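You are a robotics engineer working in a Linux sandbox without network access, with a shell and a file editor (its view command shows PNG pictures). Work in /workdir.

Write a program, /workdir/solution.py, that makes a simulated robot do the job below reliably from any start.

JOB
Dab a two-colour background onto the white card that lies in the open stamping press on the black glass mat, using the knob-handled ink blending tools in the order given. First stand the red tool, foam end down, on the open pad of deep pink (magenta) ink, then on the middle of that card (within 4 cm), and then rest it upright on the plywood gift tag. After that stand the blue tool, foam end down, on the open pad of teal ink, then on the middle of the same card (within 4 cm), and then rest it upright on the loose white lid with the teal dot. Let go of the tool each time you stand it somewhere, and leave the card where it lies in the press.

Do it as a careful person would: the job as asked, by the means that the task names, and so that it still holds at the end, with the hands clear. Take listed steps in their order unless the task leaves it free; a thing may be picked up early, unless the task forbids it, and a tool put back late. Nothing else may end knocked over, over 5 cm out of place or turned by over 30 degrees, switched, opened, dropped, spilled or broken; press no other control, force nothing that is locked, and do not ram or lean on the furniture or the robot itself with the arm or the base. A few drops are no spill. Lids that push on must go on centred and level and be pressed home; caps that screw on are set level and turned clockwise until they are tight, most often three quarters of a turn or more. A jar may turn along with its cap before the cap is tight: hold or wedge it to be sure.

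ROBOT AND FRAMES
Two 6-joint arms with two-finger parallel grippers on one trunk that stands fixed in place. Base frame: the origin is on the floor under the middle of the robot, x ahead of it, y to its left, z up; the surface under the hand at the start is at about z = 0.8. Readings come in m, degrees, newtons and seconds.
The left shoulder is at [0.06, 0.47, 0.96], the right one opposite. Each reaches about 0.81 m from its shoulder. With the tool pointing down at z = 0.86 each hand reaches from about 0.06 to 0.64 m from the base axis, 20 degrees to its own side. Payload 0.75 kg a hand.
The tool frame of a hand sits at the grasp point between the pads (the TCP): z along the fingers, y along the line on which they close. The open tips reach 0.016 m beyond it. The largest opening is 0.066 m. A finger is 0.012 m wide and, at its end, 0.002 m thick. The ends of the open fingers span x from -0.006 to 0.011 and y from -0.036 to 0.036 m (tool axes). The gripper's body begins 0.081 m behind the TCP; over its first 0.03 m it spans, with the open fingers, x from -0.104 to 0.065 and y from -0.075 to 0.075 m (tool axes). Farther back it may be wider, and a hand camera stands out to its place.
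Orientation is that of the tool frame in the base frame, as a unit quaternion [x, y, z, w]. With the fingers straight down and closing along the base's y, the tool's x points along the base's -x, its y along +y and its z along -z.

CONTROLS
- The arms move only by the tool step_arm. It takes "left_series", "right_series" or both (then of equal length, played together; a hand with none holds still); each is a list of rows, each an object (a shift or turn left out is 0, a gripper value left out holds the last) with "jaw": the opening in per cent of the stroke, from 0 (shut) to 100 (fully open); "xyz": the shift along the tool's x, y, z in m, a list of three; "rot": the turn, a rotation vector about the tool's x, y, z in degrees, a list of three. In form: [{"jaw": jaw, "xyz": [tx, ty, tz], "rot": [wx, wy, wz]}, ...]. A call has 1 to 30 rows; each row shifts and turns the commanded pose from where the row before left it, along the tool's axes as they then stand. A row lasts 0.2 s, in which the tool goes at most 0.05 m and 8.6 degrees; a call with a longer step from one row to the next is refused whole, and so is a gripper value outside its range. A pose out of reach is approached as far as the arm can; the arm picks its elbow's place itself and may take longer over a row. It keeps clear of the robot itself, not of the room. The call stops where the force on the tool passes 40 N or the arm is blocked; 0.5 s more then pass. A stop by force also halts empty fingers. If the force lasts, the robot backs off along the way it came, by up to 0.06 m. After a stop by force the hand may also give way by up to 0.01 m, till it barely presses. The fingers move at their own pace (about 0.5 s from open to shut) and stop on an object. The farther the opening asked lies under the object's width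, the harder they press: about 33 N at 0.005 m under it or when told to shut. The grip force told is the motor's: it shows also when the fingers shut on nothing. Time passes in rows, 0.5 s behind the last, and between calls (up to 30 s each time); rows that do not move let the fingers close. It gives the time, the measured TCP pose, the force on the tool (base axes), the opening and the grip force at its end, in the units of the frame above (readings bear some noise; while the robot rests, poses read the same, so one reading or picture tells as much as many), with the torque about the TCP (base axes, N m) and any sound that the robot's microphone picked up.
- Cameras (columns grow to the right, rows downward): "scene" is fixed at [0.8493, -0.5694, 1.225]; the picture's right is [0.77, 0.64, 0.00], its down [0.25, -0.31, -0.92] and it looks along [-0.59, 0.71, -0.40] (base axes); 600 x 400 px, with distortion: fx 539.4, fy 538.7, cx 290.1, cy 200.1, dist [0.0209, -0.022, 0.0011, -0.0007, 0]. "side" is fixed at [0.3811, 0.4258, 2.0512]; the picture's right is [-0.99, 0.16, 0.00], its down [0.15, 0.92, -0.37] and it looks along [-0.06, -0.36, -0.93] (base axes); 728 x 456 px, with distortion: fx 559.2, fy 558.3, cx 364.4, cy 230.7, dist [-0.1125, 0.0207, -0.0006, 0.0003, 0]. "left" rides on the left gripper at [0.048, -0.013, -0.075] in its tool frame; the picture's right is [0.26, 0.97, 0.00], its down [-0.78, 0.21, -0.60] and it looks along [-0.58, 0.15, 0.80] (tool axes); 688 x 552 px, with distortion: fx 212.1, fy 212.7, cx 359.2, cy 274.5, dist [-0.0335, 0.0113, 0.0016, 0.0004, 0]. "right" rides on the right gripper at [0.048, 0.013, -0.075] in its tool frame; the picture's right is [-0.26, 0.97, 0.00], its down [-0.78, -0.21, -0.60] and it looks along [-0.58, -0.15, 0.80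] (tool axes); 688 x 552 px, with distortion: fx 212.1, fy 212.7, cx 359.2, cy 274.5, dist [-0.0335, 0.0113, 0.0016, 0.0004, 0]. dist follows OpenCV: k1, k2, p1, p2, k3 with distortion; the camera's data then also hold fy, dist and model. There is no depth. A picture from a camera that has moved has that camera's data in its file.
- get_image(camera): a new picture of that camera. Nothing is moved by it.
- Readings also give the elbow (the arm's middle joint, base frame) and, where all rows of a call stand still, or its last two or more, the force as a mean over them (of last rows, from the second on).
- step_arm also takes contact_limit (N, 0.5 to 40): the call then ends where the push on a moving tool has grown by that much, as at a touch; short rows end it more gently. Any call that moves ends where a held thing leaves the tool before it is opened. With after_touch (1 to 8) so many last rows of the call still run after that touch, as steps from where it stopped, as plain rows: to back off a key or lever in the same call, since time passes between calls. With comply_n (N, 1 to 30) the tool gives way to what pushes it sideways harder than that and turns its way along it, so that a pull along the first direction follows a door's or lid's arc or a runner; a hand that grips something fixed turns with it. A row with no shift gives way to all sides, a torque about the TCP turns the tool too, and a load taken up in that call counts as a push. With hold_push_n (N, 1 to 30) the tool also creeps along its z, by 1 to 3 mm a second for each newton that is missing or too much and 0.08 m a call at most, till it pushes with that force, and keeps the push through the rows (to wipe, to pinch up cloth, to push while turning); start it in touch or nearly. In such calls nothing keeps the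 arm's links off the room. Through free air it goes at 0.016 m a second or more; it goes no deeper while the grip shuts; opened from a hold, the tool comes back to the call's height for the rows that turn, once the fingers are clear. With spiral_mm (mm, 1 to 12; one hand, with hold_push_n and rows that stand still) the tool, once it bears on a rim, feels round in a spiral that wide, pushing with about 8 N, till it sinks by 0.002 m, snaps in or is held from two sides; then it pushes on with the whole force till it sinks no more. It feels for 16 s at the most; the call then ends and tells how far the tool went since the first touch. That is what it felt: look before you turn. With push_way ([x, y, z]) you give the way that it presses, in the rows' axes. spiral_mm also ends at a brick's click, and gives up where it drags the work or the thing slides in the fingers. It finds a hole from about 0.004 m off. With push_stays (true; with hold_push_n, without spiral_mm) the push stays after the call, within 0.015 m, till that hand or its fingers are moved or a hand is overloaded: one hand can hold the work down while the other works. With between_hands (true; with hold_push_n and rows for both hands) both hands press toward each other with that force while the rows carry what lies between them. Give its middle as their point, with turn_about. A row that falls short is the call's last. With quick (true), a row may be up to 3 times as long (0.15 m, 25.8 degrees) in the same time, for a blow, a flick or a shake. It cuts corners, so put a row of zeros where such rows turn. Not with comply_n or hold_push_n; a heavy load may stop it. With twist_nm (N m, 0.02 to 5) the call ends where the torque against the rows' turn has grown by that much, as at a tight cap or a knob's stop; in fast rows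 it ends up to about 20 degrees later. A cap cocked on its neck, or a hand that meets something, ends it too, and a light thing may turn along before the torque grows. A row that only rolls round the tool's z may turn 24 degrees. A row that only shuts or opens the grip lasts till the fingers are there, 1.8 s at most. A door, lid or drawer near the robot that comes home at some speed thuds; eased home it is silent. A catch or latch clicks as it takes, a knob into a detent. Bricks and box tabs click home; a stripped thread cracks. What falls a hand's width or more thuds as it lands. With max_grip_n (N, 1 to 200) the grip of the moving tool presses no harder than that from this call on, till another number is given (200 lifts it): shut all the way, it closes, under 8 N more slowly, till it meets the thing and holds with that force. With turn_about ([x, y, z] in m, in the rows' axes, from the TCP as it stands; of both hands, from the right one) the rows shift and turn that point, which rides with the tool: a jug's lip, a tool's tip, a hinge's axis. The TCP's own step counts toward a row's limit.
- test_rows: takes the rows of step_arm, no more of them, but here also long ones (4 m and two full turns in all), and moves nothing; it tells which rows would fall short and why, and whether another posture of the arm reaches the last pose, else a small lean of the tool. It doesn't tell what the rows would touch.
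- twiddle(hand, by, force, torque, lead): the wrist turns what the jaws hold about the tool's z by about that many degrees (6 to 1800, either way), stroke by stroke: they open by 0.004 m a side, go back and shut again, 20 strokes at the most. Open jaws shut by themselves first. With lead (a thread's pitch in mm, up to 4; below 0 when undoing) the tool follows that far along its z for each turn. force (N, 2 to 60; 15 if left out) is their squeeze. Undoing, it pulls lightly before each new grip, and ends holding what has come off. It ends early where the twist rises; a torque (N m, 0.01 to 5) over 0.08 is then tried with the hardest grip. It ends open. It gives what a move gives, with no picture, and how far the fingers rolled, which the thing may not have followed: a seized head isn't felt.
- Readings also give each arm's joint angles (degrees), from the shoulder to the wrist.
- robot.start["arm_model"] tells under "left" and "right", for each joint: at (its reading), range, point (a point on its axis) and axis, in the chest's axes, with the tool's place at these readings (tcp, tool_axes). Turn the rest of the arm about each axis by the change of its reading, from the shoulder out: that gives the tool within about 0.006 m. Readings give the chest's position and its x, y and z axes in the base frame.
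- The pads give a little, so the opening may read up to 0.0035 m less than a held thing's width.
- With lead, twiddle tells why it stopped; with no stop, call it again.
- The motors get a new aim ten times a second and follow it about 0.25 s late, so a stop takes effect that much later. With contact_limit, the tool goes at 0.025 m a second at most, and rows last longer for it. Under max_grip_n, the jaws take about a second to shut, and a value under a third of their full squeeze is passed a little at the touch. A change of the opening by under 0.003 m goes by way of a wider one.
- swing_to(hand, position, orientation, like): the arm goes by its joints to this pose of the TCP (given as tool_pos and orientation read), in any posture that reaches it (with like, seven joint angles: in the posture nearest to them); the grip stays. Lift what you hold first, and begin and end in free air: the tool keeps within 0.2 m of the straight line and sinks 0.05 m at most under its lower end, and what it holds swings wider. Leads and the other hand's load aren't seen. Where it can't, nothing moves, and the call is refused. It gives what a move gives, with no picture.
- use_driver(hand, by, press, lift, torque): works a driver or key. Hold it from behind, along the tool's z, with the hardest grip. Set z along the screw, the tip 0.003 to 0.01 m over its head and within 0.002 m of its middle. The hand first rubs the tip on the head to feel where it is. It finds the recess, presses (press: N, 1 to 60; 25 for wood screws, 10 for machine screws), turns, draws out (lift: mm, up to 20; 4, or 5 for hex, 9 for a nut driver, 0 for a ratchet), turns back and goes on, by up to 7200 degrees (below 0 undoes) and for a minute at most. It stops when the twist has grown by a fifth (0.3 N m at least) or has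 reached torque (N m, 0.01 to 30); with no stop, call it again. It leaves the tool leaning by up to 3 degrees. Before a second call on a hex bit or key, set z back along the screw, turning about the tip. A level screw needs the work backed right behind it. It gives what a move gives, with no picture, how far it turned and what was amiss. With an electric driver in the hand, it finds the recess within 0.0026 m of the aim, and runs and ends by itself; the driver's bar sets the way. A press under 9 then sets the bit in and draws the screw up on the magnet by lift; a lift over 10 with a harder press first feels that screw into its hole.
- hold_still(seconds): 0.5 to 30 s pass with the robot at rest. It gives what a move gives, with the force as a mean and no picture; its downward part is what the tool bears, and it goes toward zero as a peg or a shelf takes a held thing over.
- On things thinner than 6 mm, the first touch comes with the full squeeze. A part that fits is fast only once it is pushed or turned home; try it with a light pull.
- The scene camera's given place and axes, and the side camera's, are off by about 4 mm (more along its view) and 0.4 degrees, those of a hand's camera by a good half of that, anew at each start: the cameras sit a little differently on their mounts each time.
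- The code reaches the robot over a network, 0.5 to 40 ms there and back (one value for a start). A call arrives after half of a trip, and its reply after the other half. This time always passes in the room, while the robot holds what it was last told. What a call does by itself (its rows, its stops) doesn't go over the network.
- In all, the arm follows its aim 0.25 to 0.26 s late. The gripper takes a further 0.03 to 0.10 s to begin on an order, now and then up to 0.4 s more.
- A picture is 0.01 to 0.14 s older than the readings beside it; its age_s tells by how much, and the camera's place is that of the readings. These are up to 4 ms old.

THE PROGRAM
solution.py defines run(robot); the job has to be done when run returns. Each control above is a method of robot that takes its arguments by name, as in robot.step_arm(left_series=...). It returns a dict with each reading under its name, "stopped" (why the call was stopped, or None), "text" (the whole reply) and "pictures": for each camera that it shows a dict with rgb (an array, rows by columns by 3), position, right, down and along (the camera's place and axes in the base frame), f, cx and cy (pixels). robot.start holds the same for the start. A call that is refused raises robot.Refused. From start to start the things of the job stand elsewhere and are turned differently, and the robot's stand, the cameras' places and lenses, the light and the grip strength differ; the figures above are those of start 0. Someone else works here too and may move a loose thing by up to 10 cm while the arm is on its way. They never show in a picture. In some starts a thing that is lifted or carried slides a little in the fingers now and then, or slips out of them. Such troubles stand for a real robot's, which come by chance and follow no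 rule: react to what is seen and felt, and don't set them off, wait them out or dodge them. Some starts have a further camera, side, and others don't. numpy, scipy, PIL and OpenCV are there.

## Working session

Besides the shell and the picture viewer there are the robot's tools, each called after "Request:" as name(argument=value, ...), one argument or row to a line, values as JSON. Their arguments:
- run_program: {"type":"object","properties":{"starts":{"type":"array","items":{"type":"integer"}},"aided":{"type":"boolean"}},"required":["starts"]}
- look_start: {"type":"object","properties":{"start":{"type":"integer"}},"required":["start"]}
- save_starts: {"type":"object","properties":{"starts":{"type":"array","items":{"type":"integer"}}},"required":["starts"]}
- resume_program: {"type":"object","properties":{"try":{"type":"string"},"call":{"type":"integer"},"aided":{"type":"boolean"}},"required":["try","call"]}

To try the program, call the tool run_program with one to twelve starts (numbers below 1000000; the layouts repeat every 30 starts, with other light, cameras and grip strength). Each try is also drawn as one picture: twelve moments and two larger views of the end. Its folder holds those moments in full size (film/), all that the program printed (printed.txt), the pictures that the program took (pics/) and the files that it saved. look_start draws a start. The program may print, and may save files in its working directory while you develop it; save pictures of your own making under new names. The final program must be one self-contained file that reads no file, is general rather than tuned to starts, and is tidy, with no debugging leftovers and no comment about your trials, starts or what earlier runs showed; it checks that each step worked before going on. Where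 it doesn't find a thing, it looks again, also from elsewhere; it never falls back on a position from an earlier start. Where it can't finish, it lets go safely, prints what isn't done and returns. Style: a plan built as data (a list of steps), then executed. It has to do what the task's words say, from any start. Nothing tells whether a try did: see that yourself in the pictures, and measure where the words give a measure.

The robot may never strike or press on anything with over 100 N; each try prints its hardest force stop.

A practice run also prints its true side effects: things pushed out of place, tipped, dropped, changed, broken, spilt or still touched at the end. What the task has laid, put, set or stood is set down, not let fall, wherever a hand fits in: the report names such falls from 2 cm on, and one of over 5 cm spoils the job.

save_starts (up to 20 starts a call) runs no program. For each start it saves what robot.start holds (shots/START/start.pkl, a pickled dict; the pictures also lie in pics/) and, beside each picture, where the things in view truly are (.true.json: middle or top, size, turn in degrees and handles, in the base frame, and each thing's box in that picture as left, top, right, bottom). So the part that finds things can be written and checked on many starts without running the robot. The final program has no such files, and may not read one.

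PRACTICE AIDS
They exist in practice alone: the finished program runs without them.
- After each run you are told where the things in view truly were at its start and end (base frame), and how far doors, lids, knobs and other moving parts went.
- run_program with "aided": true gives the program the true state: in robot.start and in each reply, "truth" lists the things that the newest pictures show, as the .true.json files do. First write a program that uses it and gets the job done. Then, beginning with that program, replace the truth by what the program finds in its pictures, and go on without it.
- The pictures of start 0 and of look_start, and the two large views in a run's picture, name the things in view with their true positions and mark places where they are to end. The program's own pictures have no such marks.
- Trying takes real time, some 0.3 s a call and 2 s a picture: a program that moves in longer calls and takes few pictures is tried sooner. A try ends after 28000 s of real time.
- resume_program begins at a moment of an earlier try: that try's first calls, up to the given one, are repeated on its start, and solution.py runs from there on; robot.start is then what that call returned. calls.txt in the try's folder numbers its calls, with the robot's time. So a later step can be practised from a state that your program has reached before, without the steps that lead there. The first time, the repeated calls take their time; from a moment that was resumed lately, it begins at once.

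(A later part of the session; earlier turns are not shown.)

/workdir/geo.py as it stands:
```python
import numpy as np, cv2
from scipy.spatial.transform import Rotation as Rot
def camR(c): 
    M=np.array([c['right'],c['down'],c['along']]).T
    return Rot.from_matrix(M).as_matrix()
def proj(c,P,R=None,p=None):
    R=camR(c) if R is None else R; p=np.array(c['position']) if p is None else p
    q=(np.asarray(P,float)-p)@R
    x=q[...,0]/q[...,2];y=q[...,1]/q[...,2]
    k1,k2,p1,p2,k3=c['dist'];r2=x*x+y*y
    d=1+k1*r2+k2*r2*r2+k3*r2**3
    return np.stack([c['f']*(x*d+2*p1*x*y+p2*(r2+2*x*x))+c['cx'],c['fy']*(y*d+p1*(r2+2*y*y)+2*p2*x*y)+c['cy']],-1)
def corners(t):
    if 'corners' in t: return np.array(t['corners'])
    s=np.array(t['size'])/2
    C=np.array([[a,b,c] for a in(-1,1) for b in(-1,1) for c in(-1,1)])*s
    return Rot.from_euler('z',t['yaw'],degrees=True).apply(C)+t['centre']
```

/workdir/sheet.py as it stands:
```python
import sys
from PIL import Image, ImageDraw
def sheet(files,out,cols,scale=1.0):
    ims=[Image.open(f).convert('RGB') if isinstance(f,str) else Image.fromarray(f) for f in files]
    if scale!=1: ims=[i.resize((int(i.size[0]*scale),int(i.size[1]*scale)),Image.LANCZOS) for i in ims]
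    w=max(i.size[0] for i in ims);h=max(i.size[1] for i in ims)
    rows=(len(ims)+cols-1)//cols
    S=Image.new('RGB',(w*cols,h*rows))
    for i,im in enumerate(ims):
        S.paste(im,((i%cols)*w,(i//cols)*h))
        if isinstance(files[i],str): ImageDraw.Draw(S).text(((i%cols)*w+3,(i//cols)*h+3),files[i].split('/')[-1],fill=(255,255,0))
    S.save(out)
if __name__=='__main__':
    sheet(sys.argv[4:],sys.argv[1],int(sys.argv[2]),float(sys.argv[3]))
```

Request:
resume_program(
  try="003_start0",
  call=24,
)

```text
start 0: the program ran to its end; ended at 26 s after 13 calls; force stops 0; side effects: none; picture: runs/006_start0/film.png
truly, at the start (base frame, m): ink blending tool middle [0.433, 0.147, 0.835], turned 112.0 degrees; pink ink pad middle [0.392, 0.031, 0.809], turned -28.0 degrees; card panel middle [0.667, 0.134, 0.81], its own corners [[0.596, 0.187, 0.81], [0.598, 0.078, 0.81], [0.739, 0.081, 0.81], [0.737, 0.19, 0.81]], 100% lying open; plywood gift tag middle [0.422, -0.164, 0.801], turned 147.0 degrees; ink blending tool middle [0.284, 0.142, 0.835], turned 135.0 degrees; teal ink pad middle [0.277, 0.029, 0.809], turned -172.0 degrees; teal ink pad lid middle [0.3, -0.13, 0.806], turned -90.0 degrees; grey ink pad lid middle [0.529, -0.122, 0.82], turned 2.0 degrees; grey ink pad middle [0.529, -0.122, 0.814], turned 2.0 degrees; lilac ink pad middle [0.659, 0.296, 0.814], turned -105.0 degrees; masking tape strip middle [0.642, 0.026, 0.813], turned -90.0 degrees; background stamp middle [0.67, -0.113, 0.817], turned -89.0 degrees; stamping press lid middle [0.699, -0.096, 0.812], turned to 181.0 degrees (shut 0.0, open 181.0); foam pad middle [0.699, -0.105, 0.807], its own corners [[0.586, -0.027, 0.807], [0.594, -0.193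, 0.806], [0.812, -0.182, 0.807], [0.804, -0.017, 0.807]], 100% lying open; stamping press middle [0.698, 0.11, 0.812], turned -90.0 degrees; scrap paper sheet middle [0.698, 0.112, 0.809], its own corners [[0.589, 0.194, 0.809], [0.59, 0.029, 0.809], [0.807, 0.03, 0.809], [0.806, 0.196, 0.809]], 100% lying open
truly, at the end (base frame, m): ink blending tool middle [0.433, 0.147, 0.835], turned 112.0 degrees; pink ink pad middle [0.392, 0.031, 0.809], turned -28.0 degrees; card panel middle [0.667, 0.134, 0.81], its own corners [[0.596, 0.187, 0.81], [0.598, 0.078, 0.81], [0.739, 0.081, 0.81], [0.737, 0.19, 0.81]], 100% lying open; plywood gift tag middle [0.422, -0.164, 0.801], turned 147.0 degrees; ink blending tool middle [0.284, 0.142, 0.835], turned 135.0 degrees; teal ink pad middle [0.277, 0.029, 0.809], turned -172.0 degrees; teal ink pad lid middle [0.3, -0.13, 0.806], turned -90.0 degrees; cleaning cloth middle [0.405, -0.724, 0.803], its own corners [[0.296, -0.627, 0.803], [0.305, -0.822, 0.803], [0.502, -0.814, 0.806], [0.493, -0.62, 0.803]], 100% lying open; lilac ink pad middle [0.659, 0.296, 0.814], turned -105.0 degrees; masking tape strip middle [0.642, 0.026, 0.813], turned -90.0 degrees; grey ink pad lid middle [0.529, -0.122, 0.82], turned 2.0 degrees; grey ink pad middle [0.529, -0.122, 0.814], turned 2.0 degrees; spare card panel middle [0.62, -0.4, 0.8], its own corners [[0.553, -0.342, 0.8], [0.547, -0.45, 0.8], [0.687, -0.458, 0.8], [0.693, -0.35, 0.8]], 100% lying open; stamping press middle [0.698, 0.11, 0.812], turned -90.0 degrees; scrap paper sheet middle [0.698, 0.112, 0.809], its own corners [[0.589, 0.194, 0.809], [0.59, 0.029, 0.809], [0.807, 0.03, 0.809], [0.806, 0.196, 0.809]], 100% lying open
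truly, parts that move: stamping press lid turns from 0 (shut) to 181 (open) degrees: 181 at the start, 181 to 181 on the way, 181 at the end
23.1 [0.2915, 0.2019, 0.9471] [49.4, 2.9, 0.0, 108.6, -0.3, 68.4, 0.6] [7.8, -8.2, -0.9]
[0.2498 0.2292 1.0218] [ 0.4992 -0.3337 -0.7997]
[0.2467 0.2321 1.0238] [ 0.5019 -0.3391 -0.7956]
[0.2457 0.2328 1.0237] [ 0.5003 -0.3378 -0.7973]
[0.245  0.233  1.0243] [ 0.4968 -0.3347 -0.8007]
[0.2449 0.2329 1.0244] [ 0.4963 -0.3344 -0.8011]
[0.2449 0.2329 1.0244] [ 0.4963 -0.3344 -0.8011]
[0.2449 0.2328 1.0244] [ 0.4963 -0.3345 -0.8011]
[0.2449 0.2329 1.0243] [ 0.496  -0.3342 -0.8014]
[0.2449 0.2328 1.0243] [ 0.496  -0.3343 -0.8013]
[0.2448 0.2329 1.0242] [ 0.4958 -0.334  -0.8016]
[0.2449 0.2328 1.0242] [ 0.4958 -0.3341 -0.8016]
[0.2448 0.2329 1.0241] [ 0.4956 -0.3338 -0.8018]
26.2 [0.2874, 0.204, 0.951] [49.6, 1.8, 0.0, 109.2, -0.3, 68.8, 0.6] [-7.9, 10.1, -3.3]
```

```bash
cd /workdir; python3 - <<'E'
import pickle,numpy as np,cv2,json,glob
from geo import *
from sheet import sheet
L=pickle.load(open('runs/006_start0/log.pkl','rb'))
for r in L:
    im=r['pictures']['left']['rgb'].astype(float)
    m=(im[...,0]>1.8*im[...,1])&(im[...,2]>1.3*im[...,1])&(im[...,0]>60)
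    n,l,s,c=cv2.connectedComponentsWithStats(m.astype(np.uint8)); k=1+np.argmax(s[1:,4]); print(np.round(c[k],1),s[k,4])
E
```

```text
[282.6 399.2] 1616
[282.7 401.6] 1708
[283.7 401. ] 1640
[286.8 392.7] 1674
[289.5 384.1] 1623
[291.8 375.3] 1585
[294.3 367. ] 1578
[296.4 358.3] 1625
[298.8 350.4] 1550
[301.7 341.4] 1508
[303.6 335. ] 1544
[306.  325.9] 1541
```

```bash
cd /workdir
python3 - <<'E'
import pickle,numpy as np,json
from geo import *
from scipy.optimize import least_squares
np.set_printoptions(suppress=True,linewidth=200)
for s in range(0,20):
    d=pickle.load(open(f'shots/{s}/start.pkl','rb'))
    out=[]
    for cam in ('left','right','scene'):
        c=d['pictures'][cam];h,w=c['rgb'].shape[:2]
        T=[t for t in json.load(open(f'shots/{s}/pics/000_{cam}.true.json'))['things'] if t['name'] in('pink ink pad','teal ink pad','teal ink pad lid','card panel','scrap paper sheet','plywood gift tag','grey ink pad lid','lilac ink pad','foam pad','spare card panel')]
        R0=camR(c);p0=np.array(c['position'])
        tcp=np.array(d[cam+'_tool_pos']) if cam!='scene' else p0
        def f(x):
            Q=Rot.from_rotvec(x[:3]).as_matrix();r=[]
            for t in T:
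                u=proj(c,corners(t),Q@R0,tcp+x[3:]+Q@(p0-tcp));b=np.array(t['box'])
                ok=(b>1)&(b<np.array([w,h,w,h])-2)
                r+=list((np.r_[u.min(0),u.max(0)]-b)[ok])
            return np.array(r)
        if len(f(np.zeros(6)))<10: out.append(cam+' -');continue
        sol=least_squares(f,np.zeros(6),loss='soft_l1')
        out.append(f"{cam} {np.round(np.degrees(sol.x[:3]),1)} {np.round(sol.x[3:]*1000)} n{len(sol.fun)} {np.median(abs(sol.fun)):.1f}".ljust(58))
    print(s,*out)
E
```

```text
Traceback (most recent call last):
  File "<stdin>", line 20, in <module>
  File "<stdin>", line 16, in f
KeyError: 'box'
```

```bash
cd /workdir; cat > boxerr.py <<'E'
import pickle,numpy as np,json
from geo import *
from scipy.optimize import least_squares
np.set_printoptions(suppress=True,linewidth=200)
for s in range(0,20):
    d=pickle.load(open(f'shots/{s}/start.pkl','rb'))
    out=[]
    for cam in ('left','right','scene'):
        c=d['pictures'][cam];h,w=c['rgb'].shape[:2]
        T=[t for t in json.load(open(f'shots/{s}/pics/000_{cam}.true.json'))['things'] if 'box' in t and t['name'] in('pink ink pad','teal ink pad','teal ink pad lid','card panel','scrap paper sheet','plywood gift tag','grey ink pad lid','lilac ink pad','foam pad','spare card panel')]
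        R0=camR(c);p0=np.array(c['position'])
        tcp=np.array(d[cam+'_tool_pos']) if cam!='scene' else p0
        def f(x):
            Q=Rot.from_rotvec(x[:3]).as_matrix();r=[]
            for t in T:
                u=proj(c,corners(t),Q@R0,tcp+x[3:]+Q@(p0-tcp));b=np.array(t['box'])
                ok=(b>1)&(b<np.array([w,h,w,h])-2)
                r+=list((np.r_[u.min(0),u.max(0)]-b)[ok])
            return np.array(r)
        if len(f(np.zeros(6)))<10: out.append(cam+' -');continue
        sol=least_squares(f,np.zeros(6),loss='soft_l1')
        out.append(f"{cam} {np.round(np.degrees(sol.x[:3]),1)} {np.round(sol.x[3:]*1000)} n{len(sol.fun)} {np.median(abs(sol.fun)):.1f}".ljust(54))
    print(s,*out)
E
python3 boxerr.py
```

```text
0 left [-2.2  2.7  0.6] [17. -9. 27.] n31 4.9            right [-2.2 -0.2  4.7] [ 5.  1. 17.] n31 1.7           scene [0.6 0.6 0.1] [  5.  -4. -10.] n34 1.6          
1 left [ 3.   1.2 -2.9] [10.  5. 12.] n27 1.5            right [-2.3 -4.3  0.6] [2. 5. 7.] n27 0.5              scene [0.2 0.1 0.1] [ 4. -2. -0.] n27 0.7             
2 left [-0.3  3.4  1.6] [10. -8. 19.] n24 2.4            right [-0.5  4.4  1.8] [12. -7. 20.] n31 1.1           scene [0.1 0.1 0.6] [ 4. -5. -0.] n33 1.2             
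3 left [3.1 6.1 0.8] [41.  5. 41.] n34 2.1               right [1.3 0.2 2.8] [1. 1. 6.] n35 1.6                 scene [ 0.9  1.  -0.3] [  8. -14. -12.] n34 0.7       
4 left [ 8.2 17.7  0.1] [ 89. -14.  90.] n24 13.0        right [0.7 2.3 0.6] [ 7. -3. 10.] n32 1.0              scene [0.7 1.2 0.4] [  5.   5. -19.] n29 1.4          
5 left [-0.6  4.1  1. ] [29.  5. 28.] n30 2.5            right [ 3.2  1.4 -2.5] [  4. -11.  17.] n31 2.4        scene [ 0.7 -0.1  0.2] [10. 11. 14.] n32 1.3          
6 left [ 1.7 24.9 -2.1] [124.  24.  62.] n25 12.4        right [4.6 3.  2.1] [ 2. -6.  8.] n32 1.0              scene [-0.2  0.2  0.1] [ 8.  1. -5.] n29 1.4          
7 left [ 2.7  0.5 -1.1] [ 13. -15.  16.] n20 0.3         right [ 0.9 -0.2 -0.1] [-4. -1.  7.] n24 1.1           scene [-0.2 -0.5  0.4] [-3. 11.  1.] n23 1.4          
8 left [0.2 5.  2. ] [11. -6. 24.] n27 1.2               right [1.1 0.3 1.4] [  6. -11.  10.] n28 1.2           scene [ 0.3 -0.3  0.2] [-11.   1.   8.] n23 0.7       
9 left [1.2 5.8 0.9] [ 18. -11.  25.] n29 2.2            right [ 1.4  1.8 -1.2] [ 2.  3. 17.] n32 1.0           scene [-0.1  0.5  0.3] [ 2. -7. -1.] n31 1.1          
10 left [-2.8  3.2 -0.7] [ 5. -6. 12.] n27 1.2            right [-0.3  1.4  1.7] [  8. -13.   7.] n35 2.1        scene [ 0.2 -0.3  0.5] [5. 6. 7.] n34 0.9             
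11 left [-2.1 -2.4  0.9] [-8.  4. -5.] n20 3.7            right [4.7 5.6 1.2] [ 12. -11.  19.] n35 2.4           scene [-0.2 -0.1  0.6] [ 1. -1. -2.] n34 0.9          
12 left [ 2.2 -0.6  1.1] [ 9. -2. 11.] n19 1.4            right [ 0.8 -0.9 -1.7] [ 1. -2.  7.] n20 0.7           scene [ 0.5  0.1 -0.1] [ 5. -3. -4.] n24 1.2          
13 left [ 4.6 -3.1 -5.9] [-2. 25.  6.] n17 1.8            right [ 3.9  3.2 -2.6] [-5. -0.  9.] n32 2.0           scene [ 0.2  0.4 -0.3] [ 9.  5. -5.] n29 1.6          
14 left [6.4 7.7 1. ] [ 37. -13.  50.] n28 3.9            right [-2.6 -1.4  1.1] [ 6. -4.  6.] n28 1.0           scene [ 0.8  0.6 -0.3] [-27.  17.  38.] n30 1.0       
15 left [0.4 5.1 1.2] [ 2.  3. 13.] n31 1.2               right [ 5.6  0.6 -2.8] [-5.  4.  5.] n31 1.8           scene [-0.3  0.2  0.1] [ 6. -0.  0.] n34 1.4          
16 left [-0.4  0.8  0.5] [ 2.  3. 12.] n20 0.8            right [-1.3 -0.9  1.7] [ 8.  3. 14.] n24 0.6           scene [0.2 0.4 0.3] [2. 3. 4.] n23 0.7                
17 left [ 9.9 10.2 -0.4] [ 28. -22.  39.] n27 4.3         right [ 1.  -2.1  2.1] [-1.  4.  9.] n27 1.7           scene [ 0.1  0.3 -0.1] [ 2.  2. 14.] n29 1.1          
18 left [-0.1  1.2 -4.8] [-1. -6. 10.] n23 0.8            right [ 0.2 -0.5  0.6] [ 7.  2. 11.] n24 1.3           scene [ 0.  -0.3 -0.2] [-0.  2. -4.] n26 0.9          
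19 left [-2.   1.2 -1.5] [17. -2. 20.] n34 1.2            right [1.1 2.1 2.4] [ 6. -5.  8.] n35 1.1              scene [ 0.4  0.7 -0.1] [ 4. -4. -8.] n33 1.0          
```

```bash
cd /workdir; cat > cstat.py <<'E'
import pickle,numpy as np,json,glob
from geo import *
np.set_printoptions(suppress=True,linewidth=200,precision=2)
S={}
for s in range(40):
    d=pickle.load(open(f'shots/{s}/start.pkl','rb'))
    T={}
    for f in glob.glob(f'shots/{s}/pics/*.true.json'):
        for t in json.load(open(f))['things']: T[(t['name'],tuple(t['centre']))]=t
    for cam in ('side','scene'):
        c=d['pictures'][cam];im=c['rgb'].astype(float);h,w=im.shape[:2]
        def at(P,r=2):
            u=proj(c,P).round().astype(int)
            if not(5<u[0]<w-5 and 5<u[1]<h-5): return None
            return np.median(im[u[1]-r:u[1]+r+1,u[0]-r:u[0]+r+1].reshape(-1,3),0)
        W=[at([x,y,.8]) for x in np.arange(.3,.5,.02) for y in np.arange(-.35,.45,.02)]
        W=np.array([a for a in W if a is not None]); W=W[(W[:,0]>W[:,1])&(W[:,1]>W[:,2])&(W[:,0]>70)]; wood=np.median(W,0)
        S.setdefault('wood',[]).append(wood)
        tools=sorted([k[1] for k in T if k[0]=='ink blending tool'])
        pts={'blue':np.array(tools[0])+[0,0,.022],'red':np.array(tools[1])+[0,0,.022]}
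        for k,t in T.items():
            if k[0] in('pink ink pad','teal ink pad','plywood gift tag','background stamp','lilac ink pad'): pts[k[0]]=[*k[1][:2],t['foot_top_z'][1]]
            if k[0]=='card panel': pts['card']=k[1]
            if k[0]=='teal ink pad lid': pts['dot']=np.array([k[1][0]-.017,k[1][1],.813]); pts['lid']=np.array([k[1][0]+.04,k[1][1]+.02,.813])
        for n,P in pts.items():
            a=at(P,1)
            if a is not None: S.setdefault(n,[]).append(np.log((a+6)/(wood+6)))
W=np.array(S.pop('wood'));print('wood',np.percentile(W,[0,10,50,90,100],axis=0)); print(np.percentile(np.log(W[:,0]/W[:,1]),[0,10,50,90,100]),np.percentile(np.log(W[:,2]/W[:,1]),[0,10,50,90,100]))
for n,v in S.items():
    v=np.array(v);q=[5,20,50,80,95]
    print(n.ljust(18),len(v),'r-g',np.percentile(v[:,0]-v[:,1],q),'b-g',np.percentile(v[:,2]-v[:,1],q),'lum',np.percentile(v.mean(1),q))
E
python3 cstat.py; python3 - <<'E'
import pickle,sys
sys.path.insert(0,'/workdir')
from sheet import sheet
import numpy as np
ims=[]
for s in range(40):
    d=pickle.load(open(f'/workdir/shots/{s}/start.pkl','rb'));c=d['pictures']['left']
    if s<12: print(c['rgb'].shape,c['f'],c['cx'],c['cy'],c['dist'])
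    if s<20: ims.append(c['rgb'])
sheet(ims,'/workdir/v/a.png',5,0.55)
E
```

```text
wood [[118.5   94.5   63.  ]
 [129.8  103.35  72.  ]
 [144.   116.    83.  ]
 [168.   134.55 101.1 ]
 [214.   182.   147.  ]]
[0.13 0.18 0.21 0.25 0.4 ] [-0.44 -0.38 -0.33 -0.28 -0.21]
blue               80 r-g [-0.59 -0.58 -0.55 -0.52 -0.4 ] b-g [0.36 0.42 0.46 0.49 0.5 ] lum [-0.81 -0.33 -0.1  -0.01  0.03]
red                80 r-g [0.33 0.39 0.41 0.46 0.5 ] b-g [0.04 0.21 0.25 0.28 0.3 ] lum [-0.71 -0.34 -0.09 -0.    0.05]
pink ink pad       80 r-g [0.71 0.78 0.83 0.87 0.91] b-g [0.59 0.65 0.71 0.74 0.77] lum [-0.81 -0.78 -0.74 -0.7  -0.67]
card               80 r-g [-0.21 -0.2  -0.19 -0.18 -0.17] b-g [0.23 0.26 0.28 0.29 0.3 ] lum [0.54 0.6  0.66 0.7  0.75]
plywood gift tag   80 r-g [-0.08 -0.07 -0.06 -0.06 -0.05] b-g [0.01 0.02 0.04 0.05 0.07] lum [0.1  0.17 0.23 0.27 0.3 ]
teal ink pad       80 r-g [-1.04 -0.98 -0.93 -0.84 -0.78] b-g [0.23 0.25 0.27 0.3  0.31] lum [-1.08 -1.04 -1.01 -0.98 -0.94]
dot                80 r-g [-1.3  -1.25 -1.07 -0.5  -0.2 ] b-g [0.23 0.25 0.28 0.29 0.3 ] lum [-0.26 -0.21 -0.15  0.09  0.46]
lid                80 r-g [-0.19 -0.19 -0.18 -0.17 -0.14] b-g [0.21 0.24 0.27 0.28 0.28] lum [-0.86  0.35  0.45  0.48  0.49]
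lilac ink pad      51 r-g [-0.17 -0.15 -0.14 -0.11 -0.09] b-g [0.36 0.4  0.42 0.45 0.48] lum [-1.21 -1.14 -1.05 -0.96 -0.88]
background stamp   54 r-g [0.4  0.49 0.66 0.73 0.76] b-g [-0.03  0.01  0.06  0.13  0.17] lum [-0.85 -0.8  -0.7  -0.53 -0.41]
(552, 688, 3) 212.1 359.2 274.5 [-0.0335  0.0113  0.0016  0.0004  0.    ]
(552, 688, 3) 212.1 359.2 274.5 [-0.0335  0.0113  0.0016  0.0004  0.    ]
(552, 688, 3) 212.1 359.2 274.5 [-0.0335  0.0113  0.0016  0.0004  0.    ]
(552, 688, 3) 212.1 359.2 274.5 [-0.0335  0.0113  0.0016  0.0004  0.    ]
(552, 688, 3) 212.1 359.2 274.5 [-0.0335  0.0113  0.0016  0.0004  0.    ]
(552, 688, 3) 212.1 359.2 274.5 [-0.0335  0.0113  0.0016  0.0004  0.    ]
(552, 688, 3) 212.1 359.2 274.5 [-0.0335  0.0113  0.0016  0.0004  0.    ]
(552, 688, 3) 212.1 359.2 274.5 [-0.0335  0.0113  0.0016  0.0004  0.    ]
(552, 688, 3) 212.1 359.2 274.5 [-0.0335  0.0113  0.0016  0.0004  0.    ]
(552, 688, 3) 212.1 359.2 274.5 [-0.0335  0.0113  0.0016  0.0004  0.    ]
(552, 688, 3) 212.1 359.2 274.5 [-0.0335  0.0113  0.0016  0.0004  0.    ]
(552, 688, 3) 212.1 359.2 274.5 [-0.0335  0.0113  0.0016  0.0004  0.    ]
```

View /workdir/v/a.png

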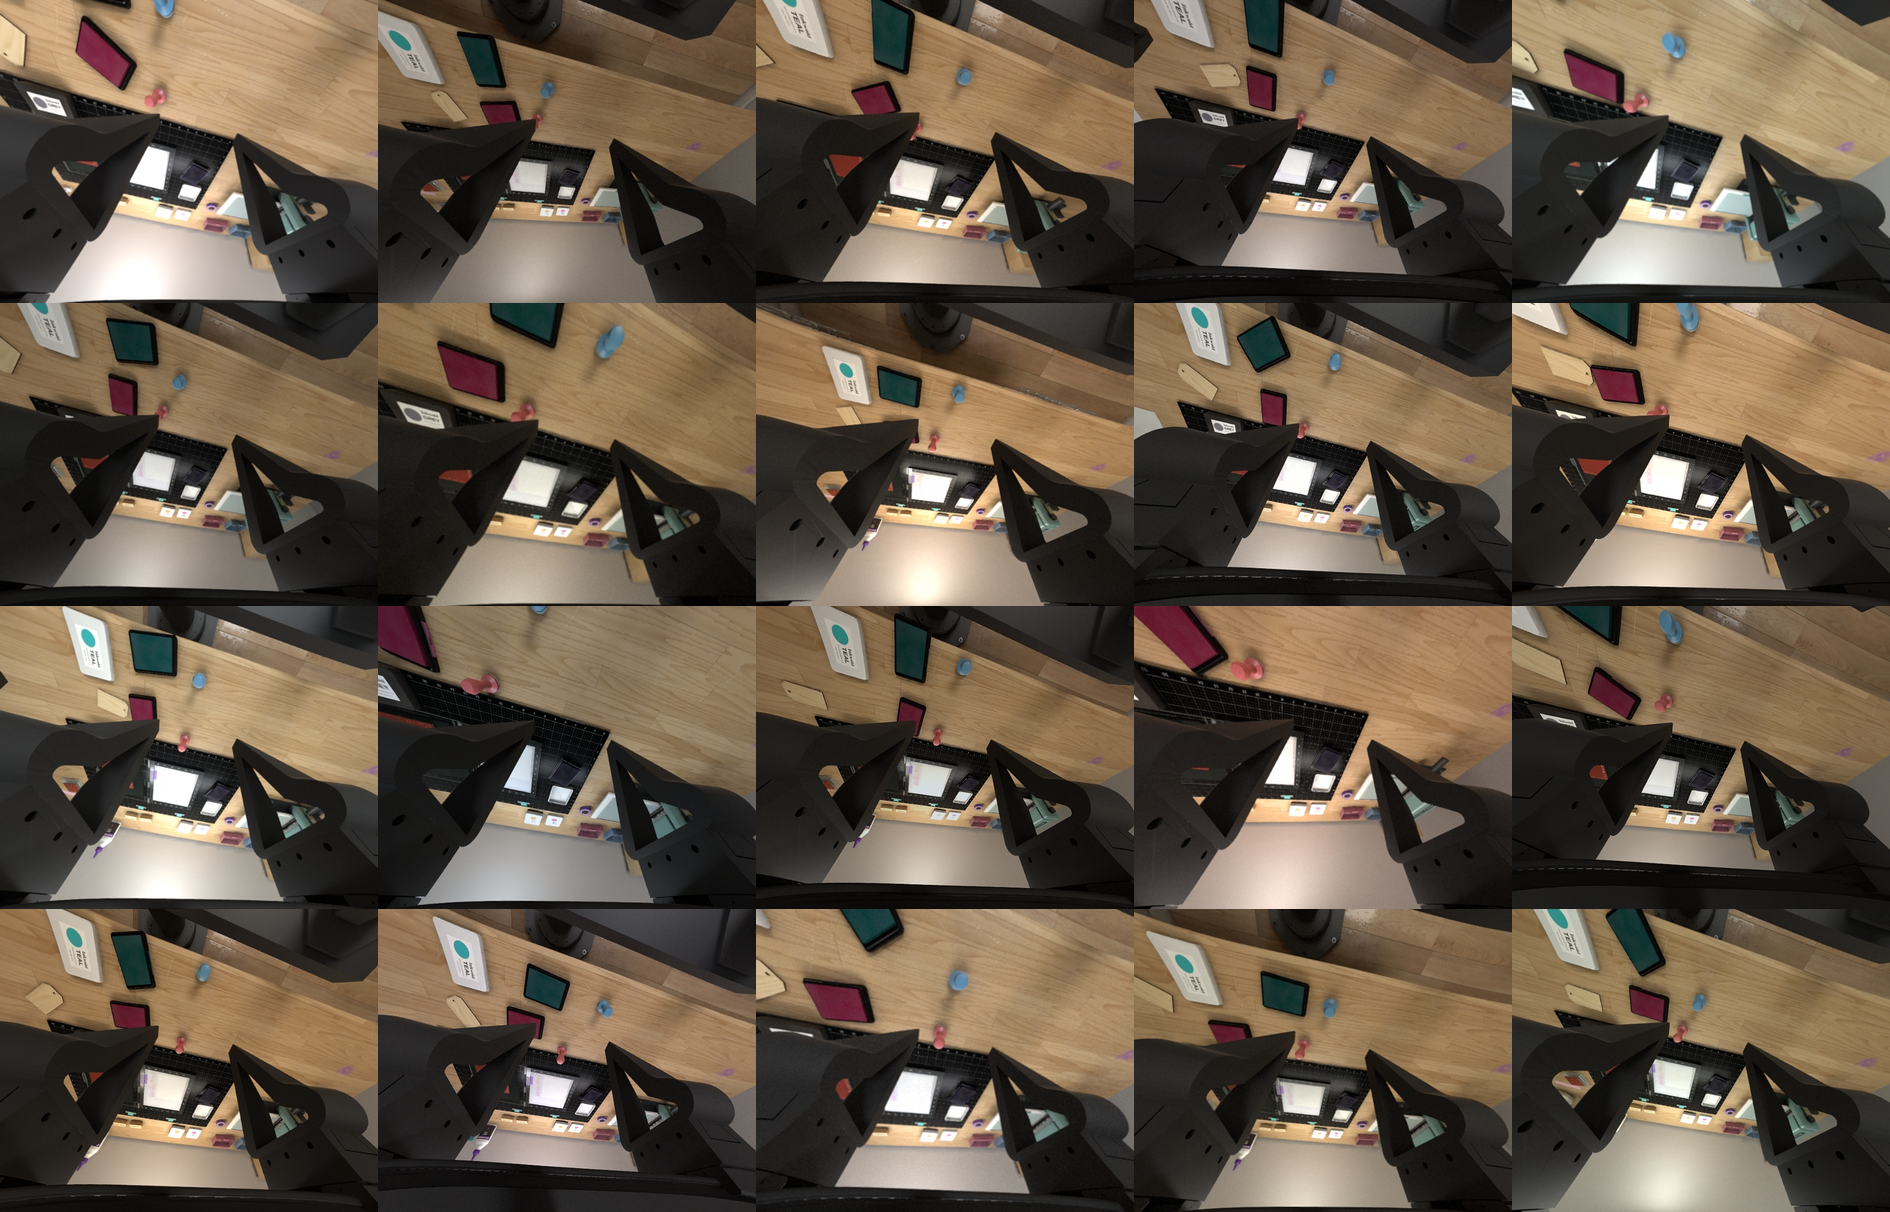

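```bash
cd /workdir
cat > vis.py <<'E'
import cv2
import numpy as np
from scipy.optimize import least_squares
from scipy.spatial.transform import Rotation as Rot

UP = np.array([0.0, 0.0, 1.0])


def turn(vector):
    return cv2.Rodrigues(np.asarray(vector, float))[0]


class Pose:
    def __init__(self, R, p):
        self.R, self.p = np.array(R, float), np.array(p, float)

    def __matmul__(self, other):
        return Pose(self.R @ other.R, self.R @ other.p + self.p)

    def __call__(self, points):
        return np.asarray(points, float) @ self.R.T + self.p

    def inv(self):
        return Pose(self.R.T, -self.R.T @ self.p)


def about(pivot, rotation, shift=(0, 0, 0)):
    R = turn(rotation)
    return Pose(R, pivot - R @ pivot + shift)


def level(x, y, z, yaw=0.0):
    return Pose(turn([0, 0, yaw]), [x, y, z])


def polygon(corners, step=0.004):
    corners = np.array(corners, float)
    return np.vstack([np.linspace(a, b, max(1, int(np.linalg.norm(b - a) / step)), endpoint=False)
                      for a, b in zip(corners, np.roll(corners, -1, 0))])


def rectangle(length, width, radius=0.0):
    arcs = [np.array([sx * (length / 2 - radius), sy * (width / 2 - radius)]) + radius * np.array([np.cos(a), np.sin(a)])
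            for k, (sx, sy) in enumerate([(1, 1), (-1, 1), (-1, -1), (1, -1)])
            for a in (k + np.linspace(0, 1, 4 if radius else 1)) * np.pi / 2]
    return polygon(arcs, max(0.004, length / 40))


def slab(outline, low, high):
    return np.array([np.c_[outline * s, np.full(len(outline), z)] for s, z in ((0, low), (1, low), (1, high), (0, high))])


def lathe(profile):
    angle = np.linspace(0, 2 * np.pi, 48, endpoint=False)
    return np.array([np.c_[r * np.cos(angle), r * np.sin(angle), np.full(48, z)] for r, z in profile])


class View:
    def __init__(self, picture, wood=None):
        self.rgb = np.asarray(picture["rgb"], np.float32)
        self.size = np.array(self.rgb.shape[1::-1])
        self.f = np.array([picture["f"], picture.get("fy", picture["f"])])
        self.c = np.array([picture["cx"], picture["cy"]])
        self.dist = np.array(picture.get("dist", np.zeros(5)), float)
        axes = np.array([picture["right"], picture["down"], picture["along"]]).T
        self.pose = Pose(Rot.from_matrix(axes).as_matrix(), picture["position"])
        smooth = cv2.GaussianBlur(self.rgb, (0, 0), 0.8) + 6
        log = np.log(smooth)
        tone = np.dstack([log[..., 0] - log[..., 1], log[..., 2] - log[..., 1], log.mean(2)])
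        if wood is None:
            woody = (abs(tone[..., 0] - 0.22) < 0.22) & (abs(tone[..., 1] + 0.35) < 0.2) & (tone[..., 2] > 4.2)
            wood = np.median(tone[woody], 0)
        self.wood = wood
        self.tone = tone - wood
        self.smooth = smooth / np.exp(wood[2])

    def project(self, points):
        q = self.pose.inv()(points)
        x, y = (q[..., k] / np.maximum(q[..., 2], 1e-3) for k in (0, 1))
        k1, k2, p1, p2, k3 = self.dist
        r2 = np.minimum(x * x + y * y, 6.0)
        radial = 1 + r2 * (k1 + r2 * (k2 + r2 * k3))
        return np.stack([x * radial + 2 * p1 * x * y + p2 * (r2 + 2 * x * x),
                         y * radial + 2 * p2 * x * y + p1 * (r2 + 2 * y * y)], -1) * self.f + self.c

    def rays(self, pixels):
        K = np.array([[self.f[0], 0, self.c[0]], [0, self.f[1], self.c[1]], [0, 0, 1]])
        flat = cv2.undistortPoints(np.asarray(pixels, float).reshape(-1, 1, 2), K, self.dist).reshape(-1, 2)
        return np.c_[flat, np.ones(len(flat))] @ self.pose.R.T

    def on_plane(self, pixels, z):
        rays = self.rays(pixels)
        return self.pose.p + rays * ((z - self.pose.p[2]) / np.minimum(rays[:, 2], -1e-3))[:, None]

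    def cover(self, mesh):
        mask = np.zeros(self.size[::-1], np.uint8)
        pixels = np.clip(self.project(mesh) * 8, -2e4, 2e4).astype(np.int32)
        for low, high in zip(pixels, pixels[1:]):
            cv2.fillConvexPoly(mask, cv2.convexHull(np.vstack([low, high])), 1, shift=3)
        return mask

    def outline(self, mesh):
        """Points on the silhouette of a mesh, with the silhouette's outward normals in the picture."""
        ahead = np.roll(mesh, -1, 1)
        normals = np.cross(ahead[1:] - mesh[:-1], mesh[1:] - ahead[:-1])
        front = (normals * (self.pose.p - mesh[:-1])).sum(-1) > 0
        across = front != np.roll(front, 1, 1)
        around = front[1:] != front[:-1]
        a = np.vstack([mesh[:-1][across], mesh[1:-1][around]])
        b = np.vstack([mesh[1:][across], ahead[1:-1][around]])
        sign = np.where(np.r_[front[across], front[:-1][around]], 1.0, -1.0)
        points, along = (a + b) / 2, self.project(b) - self.project(a)
        normal = sign[:, None] * along[:, ::-1] * [1, -1] / (np.linalg.norm(along, axis=1)[:, None] + 1e-9)
        pixels = self.project(points)
        keep = ((pixels > 3) & (pixels < self.size - 4)).all(1) & (np.linalg.norm(along, axis=1) > 1e-3)
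        keep &= sample(self.cover(mesh), pixels + 2 * normal) == 0
        return points[keep], normal[keep]


def sample(image, pixels):
    grid = np.asarray(pixels, np.float32)
    flat = grid.reshape(len(grid), -1, 2)
    return cv2.remap(image, flat, None, cv2.INTER_LINEAR).reshape(grid.shape[:-1] + image.shape[2:])
E
cat > devfit.py <<'E'
import pickle, numpy as np, cv2
from vis import *
np.set_printoptions(suppress=True,linewidth=200,precision=2)
def sig(x): return np.clip(x+0.5,0,1)
def like(v,kind):
    rg,bg,l=v.tone[...,0],v.tone[...,1],v.tone[...,2]
    if kind=='pink': return sig((rg-0.42)/0.3)*sig((bg-0.42)/0.2)
    if kind=='teal': return sig((-rg-0.5)/0.3)*sig((-l-0.3)/0.3)
    if kind=='red': return sig((rg-0.17)/0.2)*sig((bg-0.1)/0.12)*sig((0.5-bg)/0.15)
    if kind=='blue': return sig((-rg-0.33)/0.15)*sig((bg-0.35)/0.08)
    if kind=='white': return sig((bg-0.14)/0.15)*sig((l+0.15)/0.5)*sig((0.1-rg)/0.2)
    if kind=='mat': return sig((-l-0.5)/0.6)
    if kind=='tag': return sig((l-0.1)/0.4)
FINGERS=[np.array([[298,203],[298,235],[180,450],[90,552],[0,552],[0,180],[150,205]]),np.array([[428,238],[688,330],[688,552],[510,552],[455,450],[420,260]])]
def edges(v,L,mesh,reach,blocked):
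    P,n=v.outline(mesh)
    if len(P)<3: return P[:0],n[:0],n[:0]
    u=v.project(P); s=np.arange(-reach-3,reach+3.01,0.5)
    g=u[:,None]+s[None,:,None]*n[:,None]
    l=sample(L.astype(np.float32),g); rgb=sample(v.smooth,g); b=sample(blocked,g)
    step=(l[:,:-12]+l[:,2:-10]-l[:,10:-2]-l[:,12:])/2
    grad=np.linalg.norm(rgb[:,7:-5]-rgb[:,5:-7],axis=2)
    sc=np.clip(step,0,1)*np.sqrt(grad)*(1-0.3*(s[6:-6]/reach)**2)
    k=sc.argmax(1); i=np.arange(len(k))
    w=(abs(np.arange(sc.shape[1])-k[:,None])<=3)*grad**4
    off=(w*s[6:-6]).sum(1)/(w.sum(1)+1e-20)
    ok=(step[i,k]>0.25)&(b[i,k+6]==0)
    return P[ok],n[ok],(u+off[:,None]*n)[ok]
FELT=[0.092,0.062,0.014]
def things(truth,felt=None):
    felt=felt or FELT; out=[]
    for t in truth:
        c=t['centre'];y=np.radians(t.get('yaw',0))
        if t['name'] in('pink ink pad','teal ink pad'): out.append((t['name'][:4],level(c[0],c[1],t['foot_top_z'][0],y)(slab(rectangle(felt[1],felt[0]),felt[2],.018))))
        if t['name']=='teal ink pad lid': out.append(('white',level(c[0],c[1],.8,y)(slab(rectangle(.075,.105,.007),0,.0125))))
        if t['name']=='glass craft mat': out.append(('mat',level(c[0],c[1],.8,y)(slab(rectangle(.635,.434),0,.005))))
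        if t['name']=='scrap paper sheet':
            C=np.array(t['corners']); m=C.mean(0); C=C[np.argsort(np.arctan2(*(C-m)[:,1::-1].T))]
            out.append(('white',slab(polygon(C[:,:2]-m[:2],.008),0,1e-5)+m))
    return out
def localise(v,objs,tcp,x0=np.zeros(6),reaches=(30,20,10,5,3),blocked=None):
    read=v.read=getattr(v,'read',v.pose)
    if blocked is None:
        blocked=np.zeros(v.size[::-1],np.uint8); cv2.fillPoly(blocked,FINGERS,1); blocked=cv2.dilate(blocked,np.ones((9,9)))
    Ls={k:like(v,k) for k,_ in objs}; x=np.array(x0,float)
    for reach in reaches:
        v.pose=about(tcp,x[:3],x[3:])@read
        E=[edges(v,Ls[k],m,reach,blocked) for k,m in objs]
        P,n,u=[np.vstack([e[i] for e in E]) for i in range(3)]
        def f(x):
            v.pose=about(tcp,x[:3],x[3:])@read
            return np.r_[((v.project(P)-u)*n).sum(1),x[:3]/.3,x[3:]/.02]
        s=least_squares(f,x,loss='cauchy',f_scale=max(.5,reach/6),x_scale=[.01]*3+[.003]*3); x=s.x
    r=f(x)[:-6]
    return x,r,u
def draw(v,objs,u=None):
    im=np.ascontiguousarray(v.rgb.astype(np.uint8))
    for k,m in objs:
        P,n=v.outline(m)
        for a in v.project(P).round().astype(int): im[a[1],a[0]]=(0,255,0)
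    if u is not None:
        for a in np.clip(u.round().astype(int),0,v.size-1): im[a[1],a[0]]=(255,0,0)
    return im
def cam_mount(start,hand='left'):
    v=View(start['pictures'][hand])
    return Pose(Rot.from_quat(start[hand+'_orientation']).as_matrix(),start[hand+'_tool_pos']).inv()@v.pose
if __name__=='__main__':
    from sheet import sheet
    st=pickle.load(open('shots/0/start.pkl','rb')); M=cam_mount(st)
    L=pickle.load(open('runs/003_start0/log.pkl','rb')); objs=things(L[1]['truth']); ims=[]
    for r in L[2:]+pickle.load(open('runs/004_start0/log.pkl','rb'))[3:]:
        if 'left' not in r['pictures']: continue
        v=View(r['pictures']['left']); hand=v.pose@M.inv()
        x,res,u=localise(v,objs,hand.p,[-.08,0,.03,0,0,0])
        print(hand.p,'pitch %3.0f'%np.degrees(np.arccos(-hand.R[2,2])),'rot',np.degrees(x[:3]),'tool',np.degrees(hand.R.T@x[:3]),'mm',x[3:]*1000,'tool',hand.R.T@x[3:]*1000,len(res),'%.2f'%np.median(abs(res)))
        ims.append(draw(v,objs,u))
    sheet([ims[i] for i in (0,2,7,8,9,10)],'v/a.png',3)
E
time python3 devfit.py
```

```text
[0.3  0.15 1.08] pitch   0 rot [-5.3   0.05  0.62] tool [ 3.26 -4.18 -0.65] mm [-7.66 -5.08  0.52] tool [ 0.62 -9.16 -0.58] 251 0.34
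[0.3  0.15 1.08] pitch  20 rot [-5.22  0.11  0.42] tool [ 3.19 -4.11  0.66] mm [-6.62 -3.52 -4.88] tool [-0.53 -7.45  4.93] 246 0.18
[0.35 0.1  1.05] pitch  19 rot [-6.2  -0.54  1.26] tool [ 6.27 -0.58  0.87] mm [-6.    1.82 -5.54] tool [3.83 1.8  7.22] 358 0.37
[0.4  0.05 1.01] pitch   1 rot [-5.83 -0.08  0.58] tool [ 3.64 -4.54 -0.63] mm [-5.85 -3.13 -2.96] tool [ 1.32 -6.52  2.91] 282 0.29
[0.48 0.1  0.99] pitch   1 rot [-6.16 -2.54  0.81] tool [ 2.88 -6.01 -0.77] mm [-4.07 -7.34  7.79] tool [-1.74 -8.14 -7.87] 239 0.31
[0.48 0.1  0.98] pitch   2 rot [-4.9  -1.01  0.69] tool [ 4.7  -1.77 -0.61] mm [-11.65   0.21  -4.66] tool [11.41 -1.75  4.9 ] 228 0.46
[0.29 0.21 0.95] pitch   0 rot [14.67  2.87 29.94] tool [ -7.42  13.14 -29.87] mm [-104.19 -272.18  120.9 ] tool [-138.05 -256.04 -122.24] 82 0.82
[0.29 0.2  0.94] pitch  24 rot [-5.12  0.03  2.06] tool [ 2.22 -3.88 -3.23] mm [-3.83 -3.28  8.83] tool [-3.58 -5.02 -8.09] 237 0.44
[0.29 0.2  0.95] pitch  44 rot [-4.69 -0.33  2.41] tool [ 0.3  -3.78 -3.68] mm [-5.28 -5.39 12.39] tool [-9.17 -7.5  -8.38] 363 0.50
[0.33 0.02 0.92] pitch  45 rot [-4.04  1.14  1.88] tool [ 0.82 -2.82 -3.54] mm [-2.87 -5.07 13.53] tool [-11.6   -5.02  -7.56] 228 0.33
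[0.59 0.07 0.92] pitch  45 rot [-4.32 -1.78  2.25] tool [ 0.02 -4.05 -3.24] mm [-12.62   3.17  12.96] tool [ -0.78  -5.2  -17.59] 106 0.11
[0.55 0.1  0.9 ] pitch  58 rot [-4.08 -2.36  2.77] tool [-1.43 -4.35 -2.97] mm [-4.47  6.22  9.95] tool [ -4.62   2.22 -11.46] 142 0.27
[ 0.3  -0.18  0.92] pitch  60 rot [ 0. -0.  0.] tool [-0.  0. -0.] mm [0. 0. 0.] tool [0. 0. 0.] 1 2.58
[ 0.25 -0.06  0.9 ] pitch  44 rot [-5.16  1.42  0.29] tool [ 2.03 -4.34 -2.41] mm [-5.09 -4.3   9.95] tool [-8.54 -6.14 -5.72] 105 0.48
[0.29 0.21 0.95] pitch   1 rot [-4.98 -0.24  2.  ] tool [ 3.14 -3.88 -1.97] mm [-3.39 -7.94  0.58] tool [-3.71 -7.79 -0.69] 202 0.34
[0.29 0.21 0.95] pitch   1 rot [-4.96 -0.26  2.06] tool [ 3.12 -3.88 -2.03] mm [-3.08 -8.38  0.45] tool [-4.24 -7.84 -0.58] 203 0.33
[0.29 0.21 0.95] pitch   7 rot [-4.82 -0.17  2.23] tool [ 2.74 -3.74 -2.59] mm [-5.34 -9.25  4.15] tool [ -3.97 -10.08  -3.72] 210 0.40
[0.29 0.21 0.95] pitch   7 rot [-4.96 -0.09  1.84] tool [ 2.92 -3.8  -2.24] mm [-4.96 -6.7   3.98] tool [-2.3  -8.13 -3.75] 210 0.65
[0.29 0.2  0.95] pitch  15 rot [-5.18  0.22  1.79] tool [ 2.97 -3.75 -2.68] mm [-3.38 -3.26  6.92] tool [-2.04 -4.65 -6.64] 221 0.49
[0.29 0.2  0.95] pitch  15 rot [-5.18  0.08  1.85] tool [ 2.85 -3.84 -2.71] mm [-3.76 -4.08  6.76] tool [-2.37 -5.48 -6.39] 221 0.56
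[0.29 0.21 0.95] pitch   1 rot [-4.99 -0.27  2.18] tool [ 3.05 -3.92 -2.25] mm [-5.27 -9.64  1.43] tool [ -3.81 -10.3   -1.45] 202 0.34
[0.29 0.21 0.95] pitch   1 rot [-4.94 -0.19  2.19] tool [ 3.08 -3.82 -2.25] mm [-5.36 -9.5   1.4 ] tool [ -3.64 -10.28  -1.43] 203 0.38
[0.29 0.21 0.95] pitch   9 rot [-4.86 -0.45  1.97] tool [ 3.14 -3.95 -1.5 ] mm [-9.8  -7.79 -0.75] tool [  0.46 -12.51   0.76] 203 0.38
[0.29 0.21 0.95] pitch   9 rot [-4.85 -0.45  2.07] tool [ 3.16 -3.94 -1.59] mm [-9.59 -9.29 -2.61] tool [ -1.1  -13.35   2.38] 203 0.41
[0.29 0.2  0.99] pitch   1 rot [-5.03 -0.2   1.39] tool [ 3.19 -3.91 -1.36] mm [-7.03 -6.59 -0.8 ] tool [-0.35 -9.63  0.73] 209 0.44
[0.29 0.2  0.99] pitch   1 rot [-5.13 -0.27  1.39] tool [ 3.2  -4.03 -1.37] mm [-7.05 -6.32 -0.63] tool [-0.13 -9.47  0.55] 209 0.45
real	0m4.801s
user	0m4.526s
sys	0m0.351s
```

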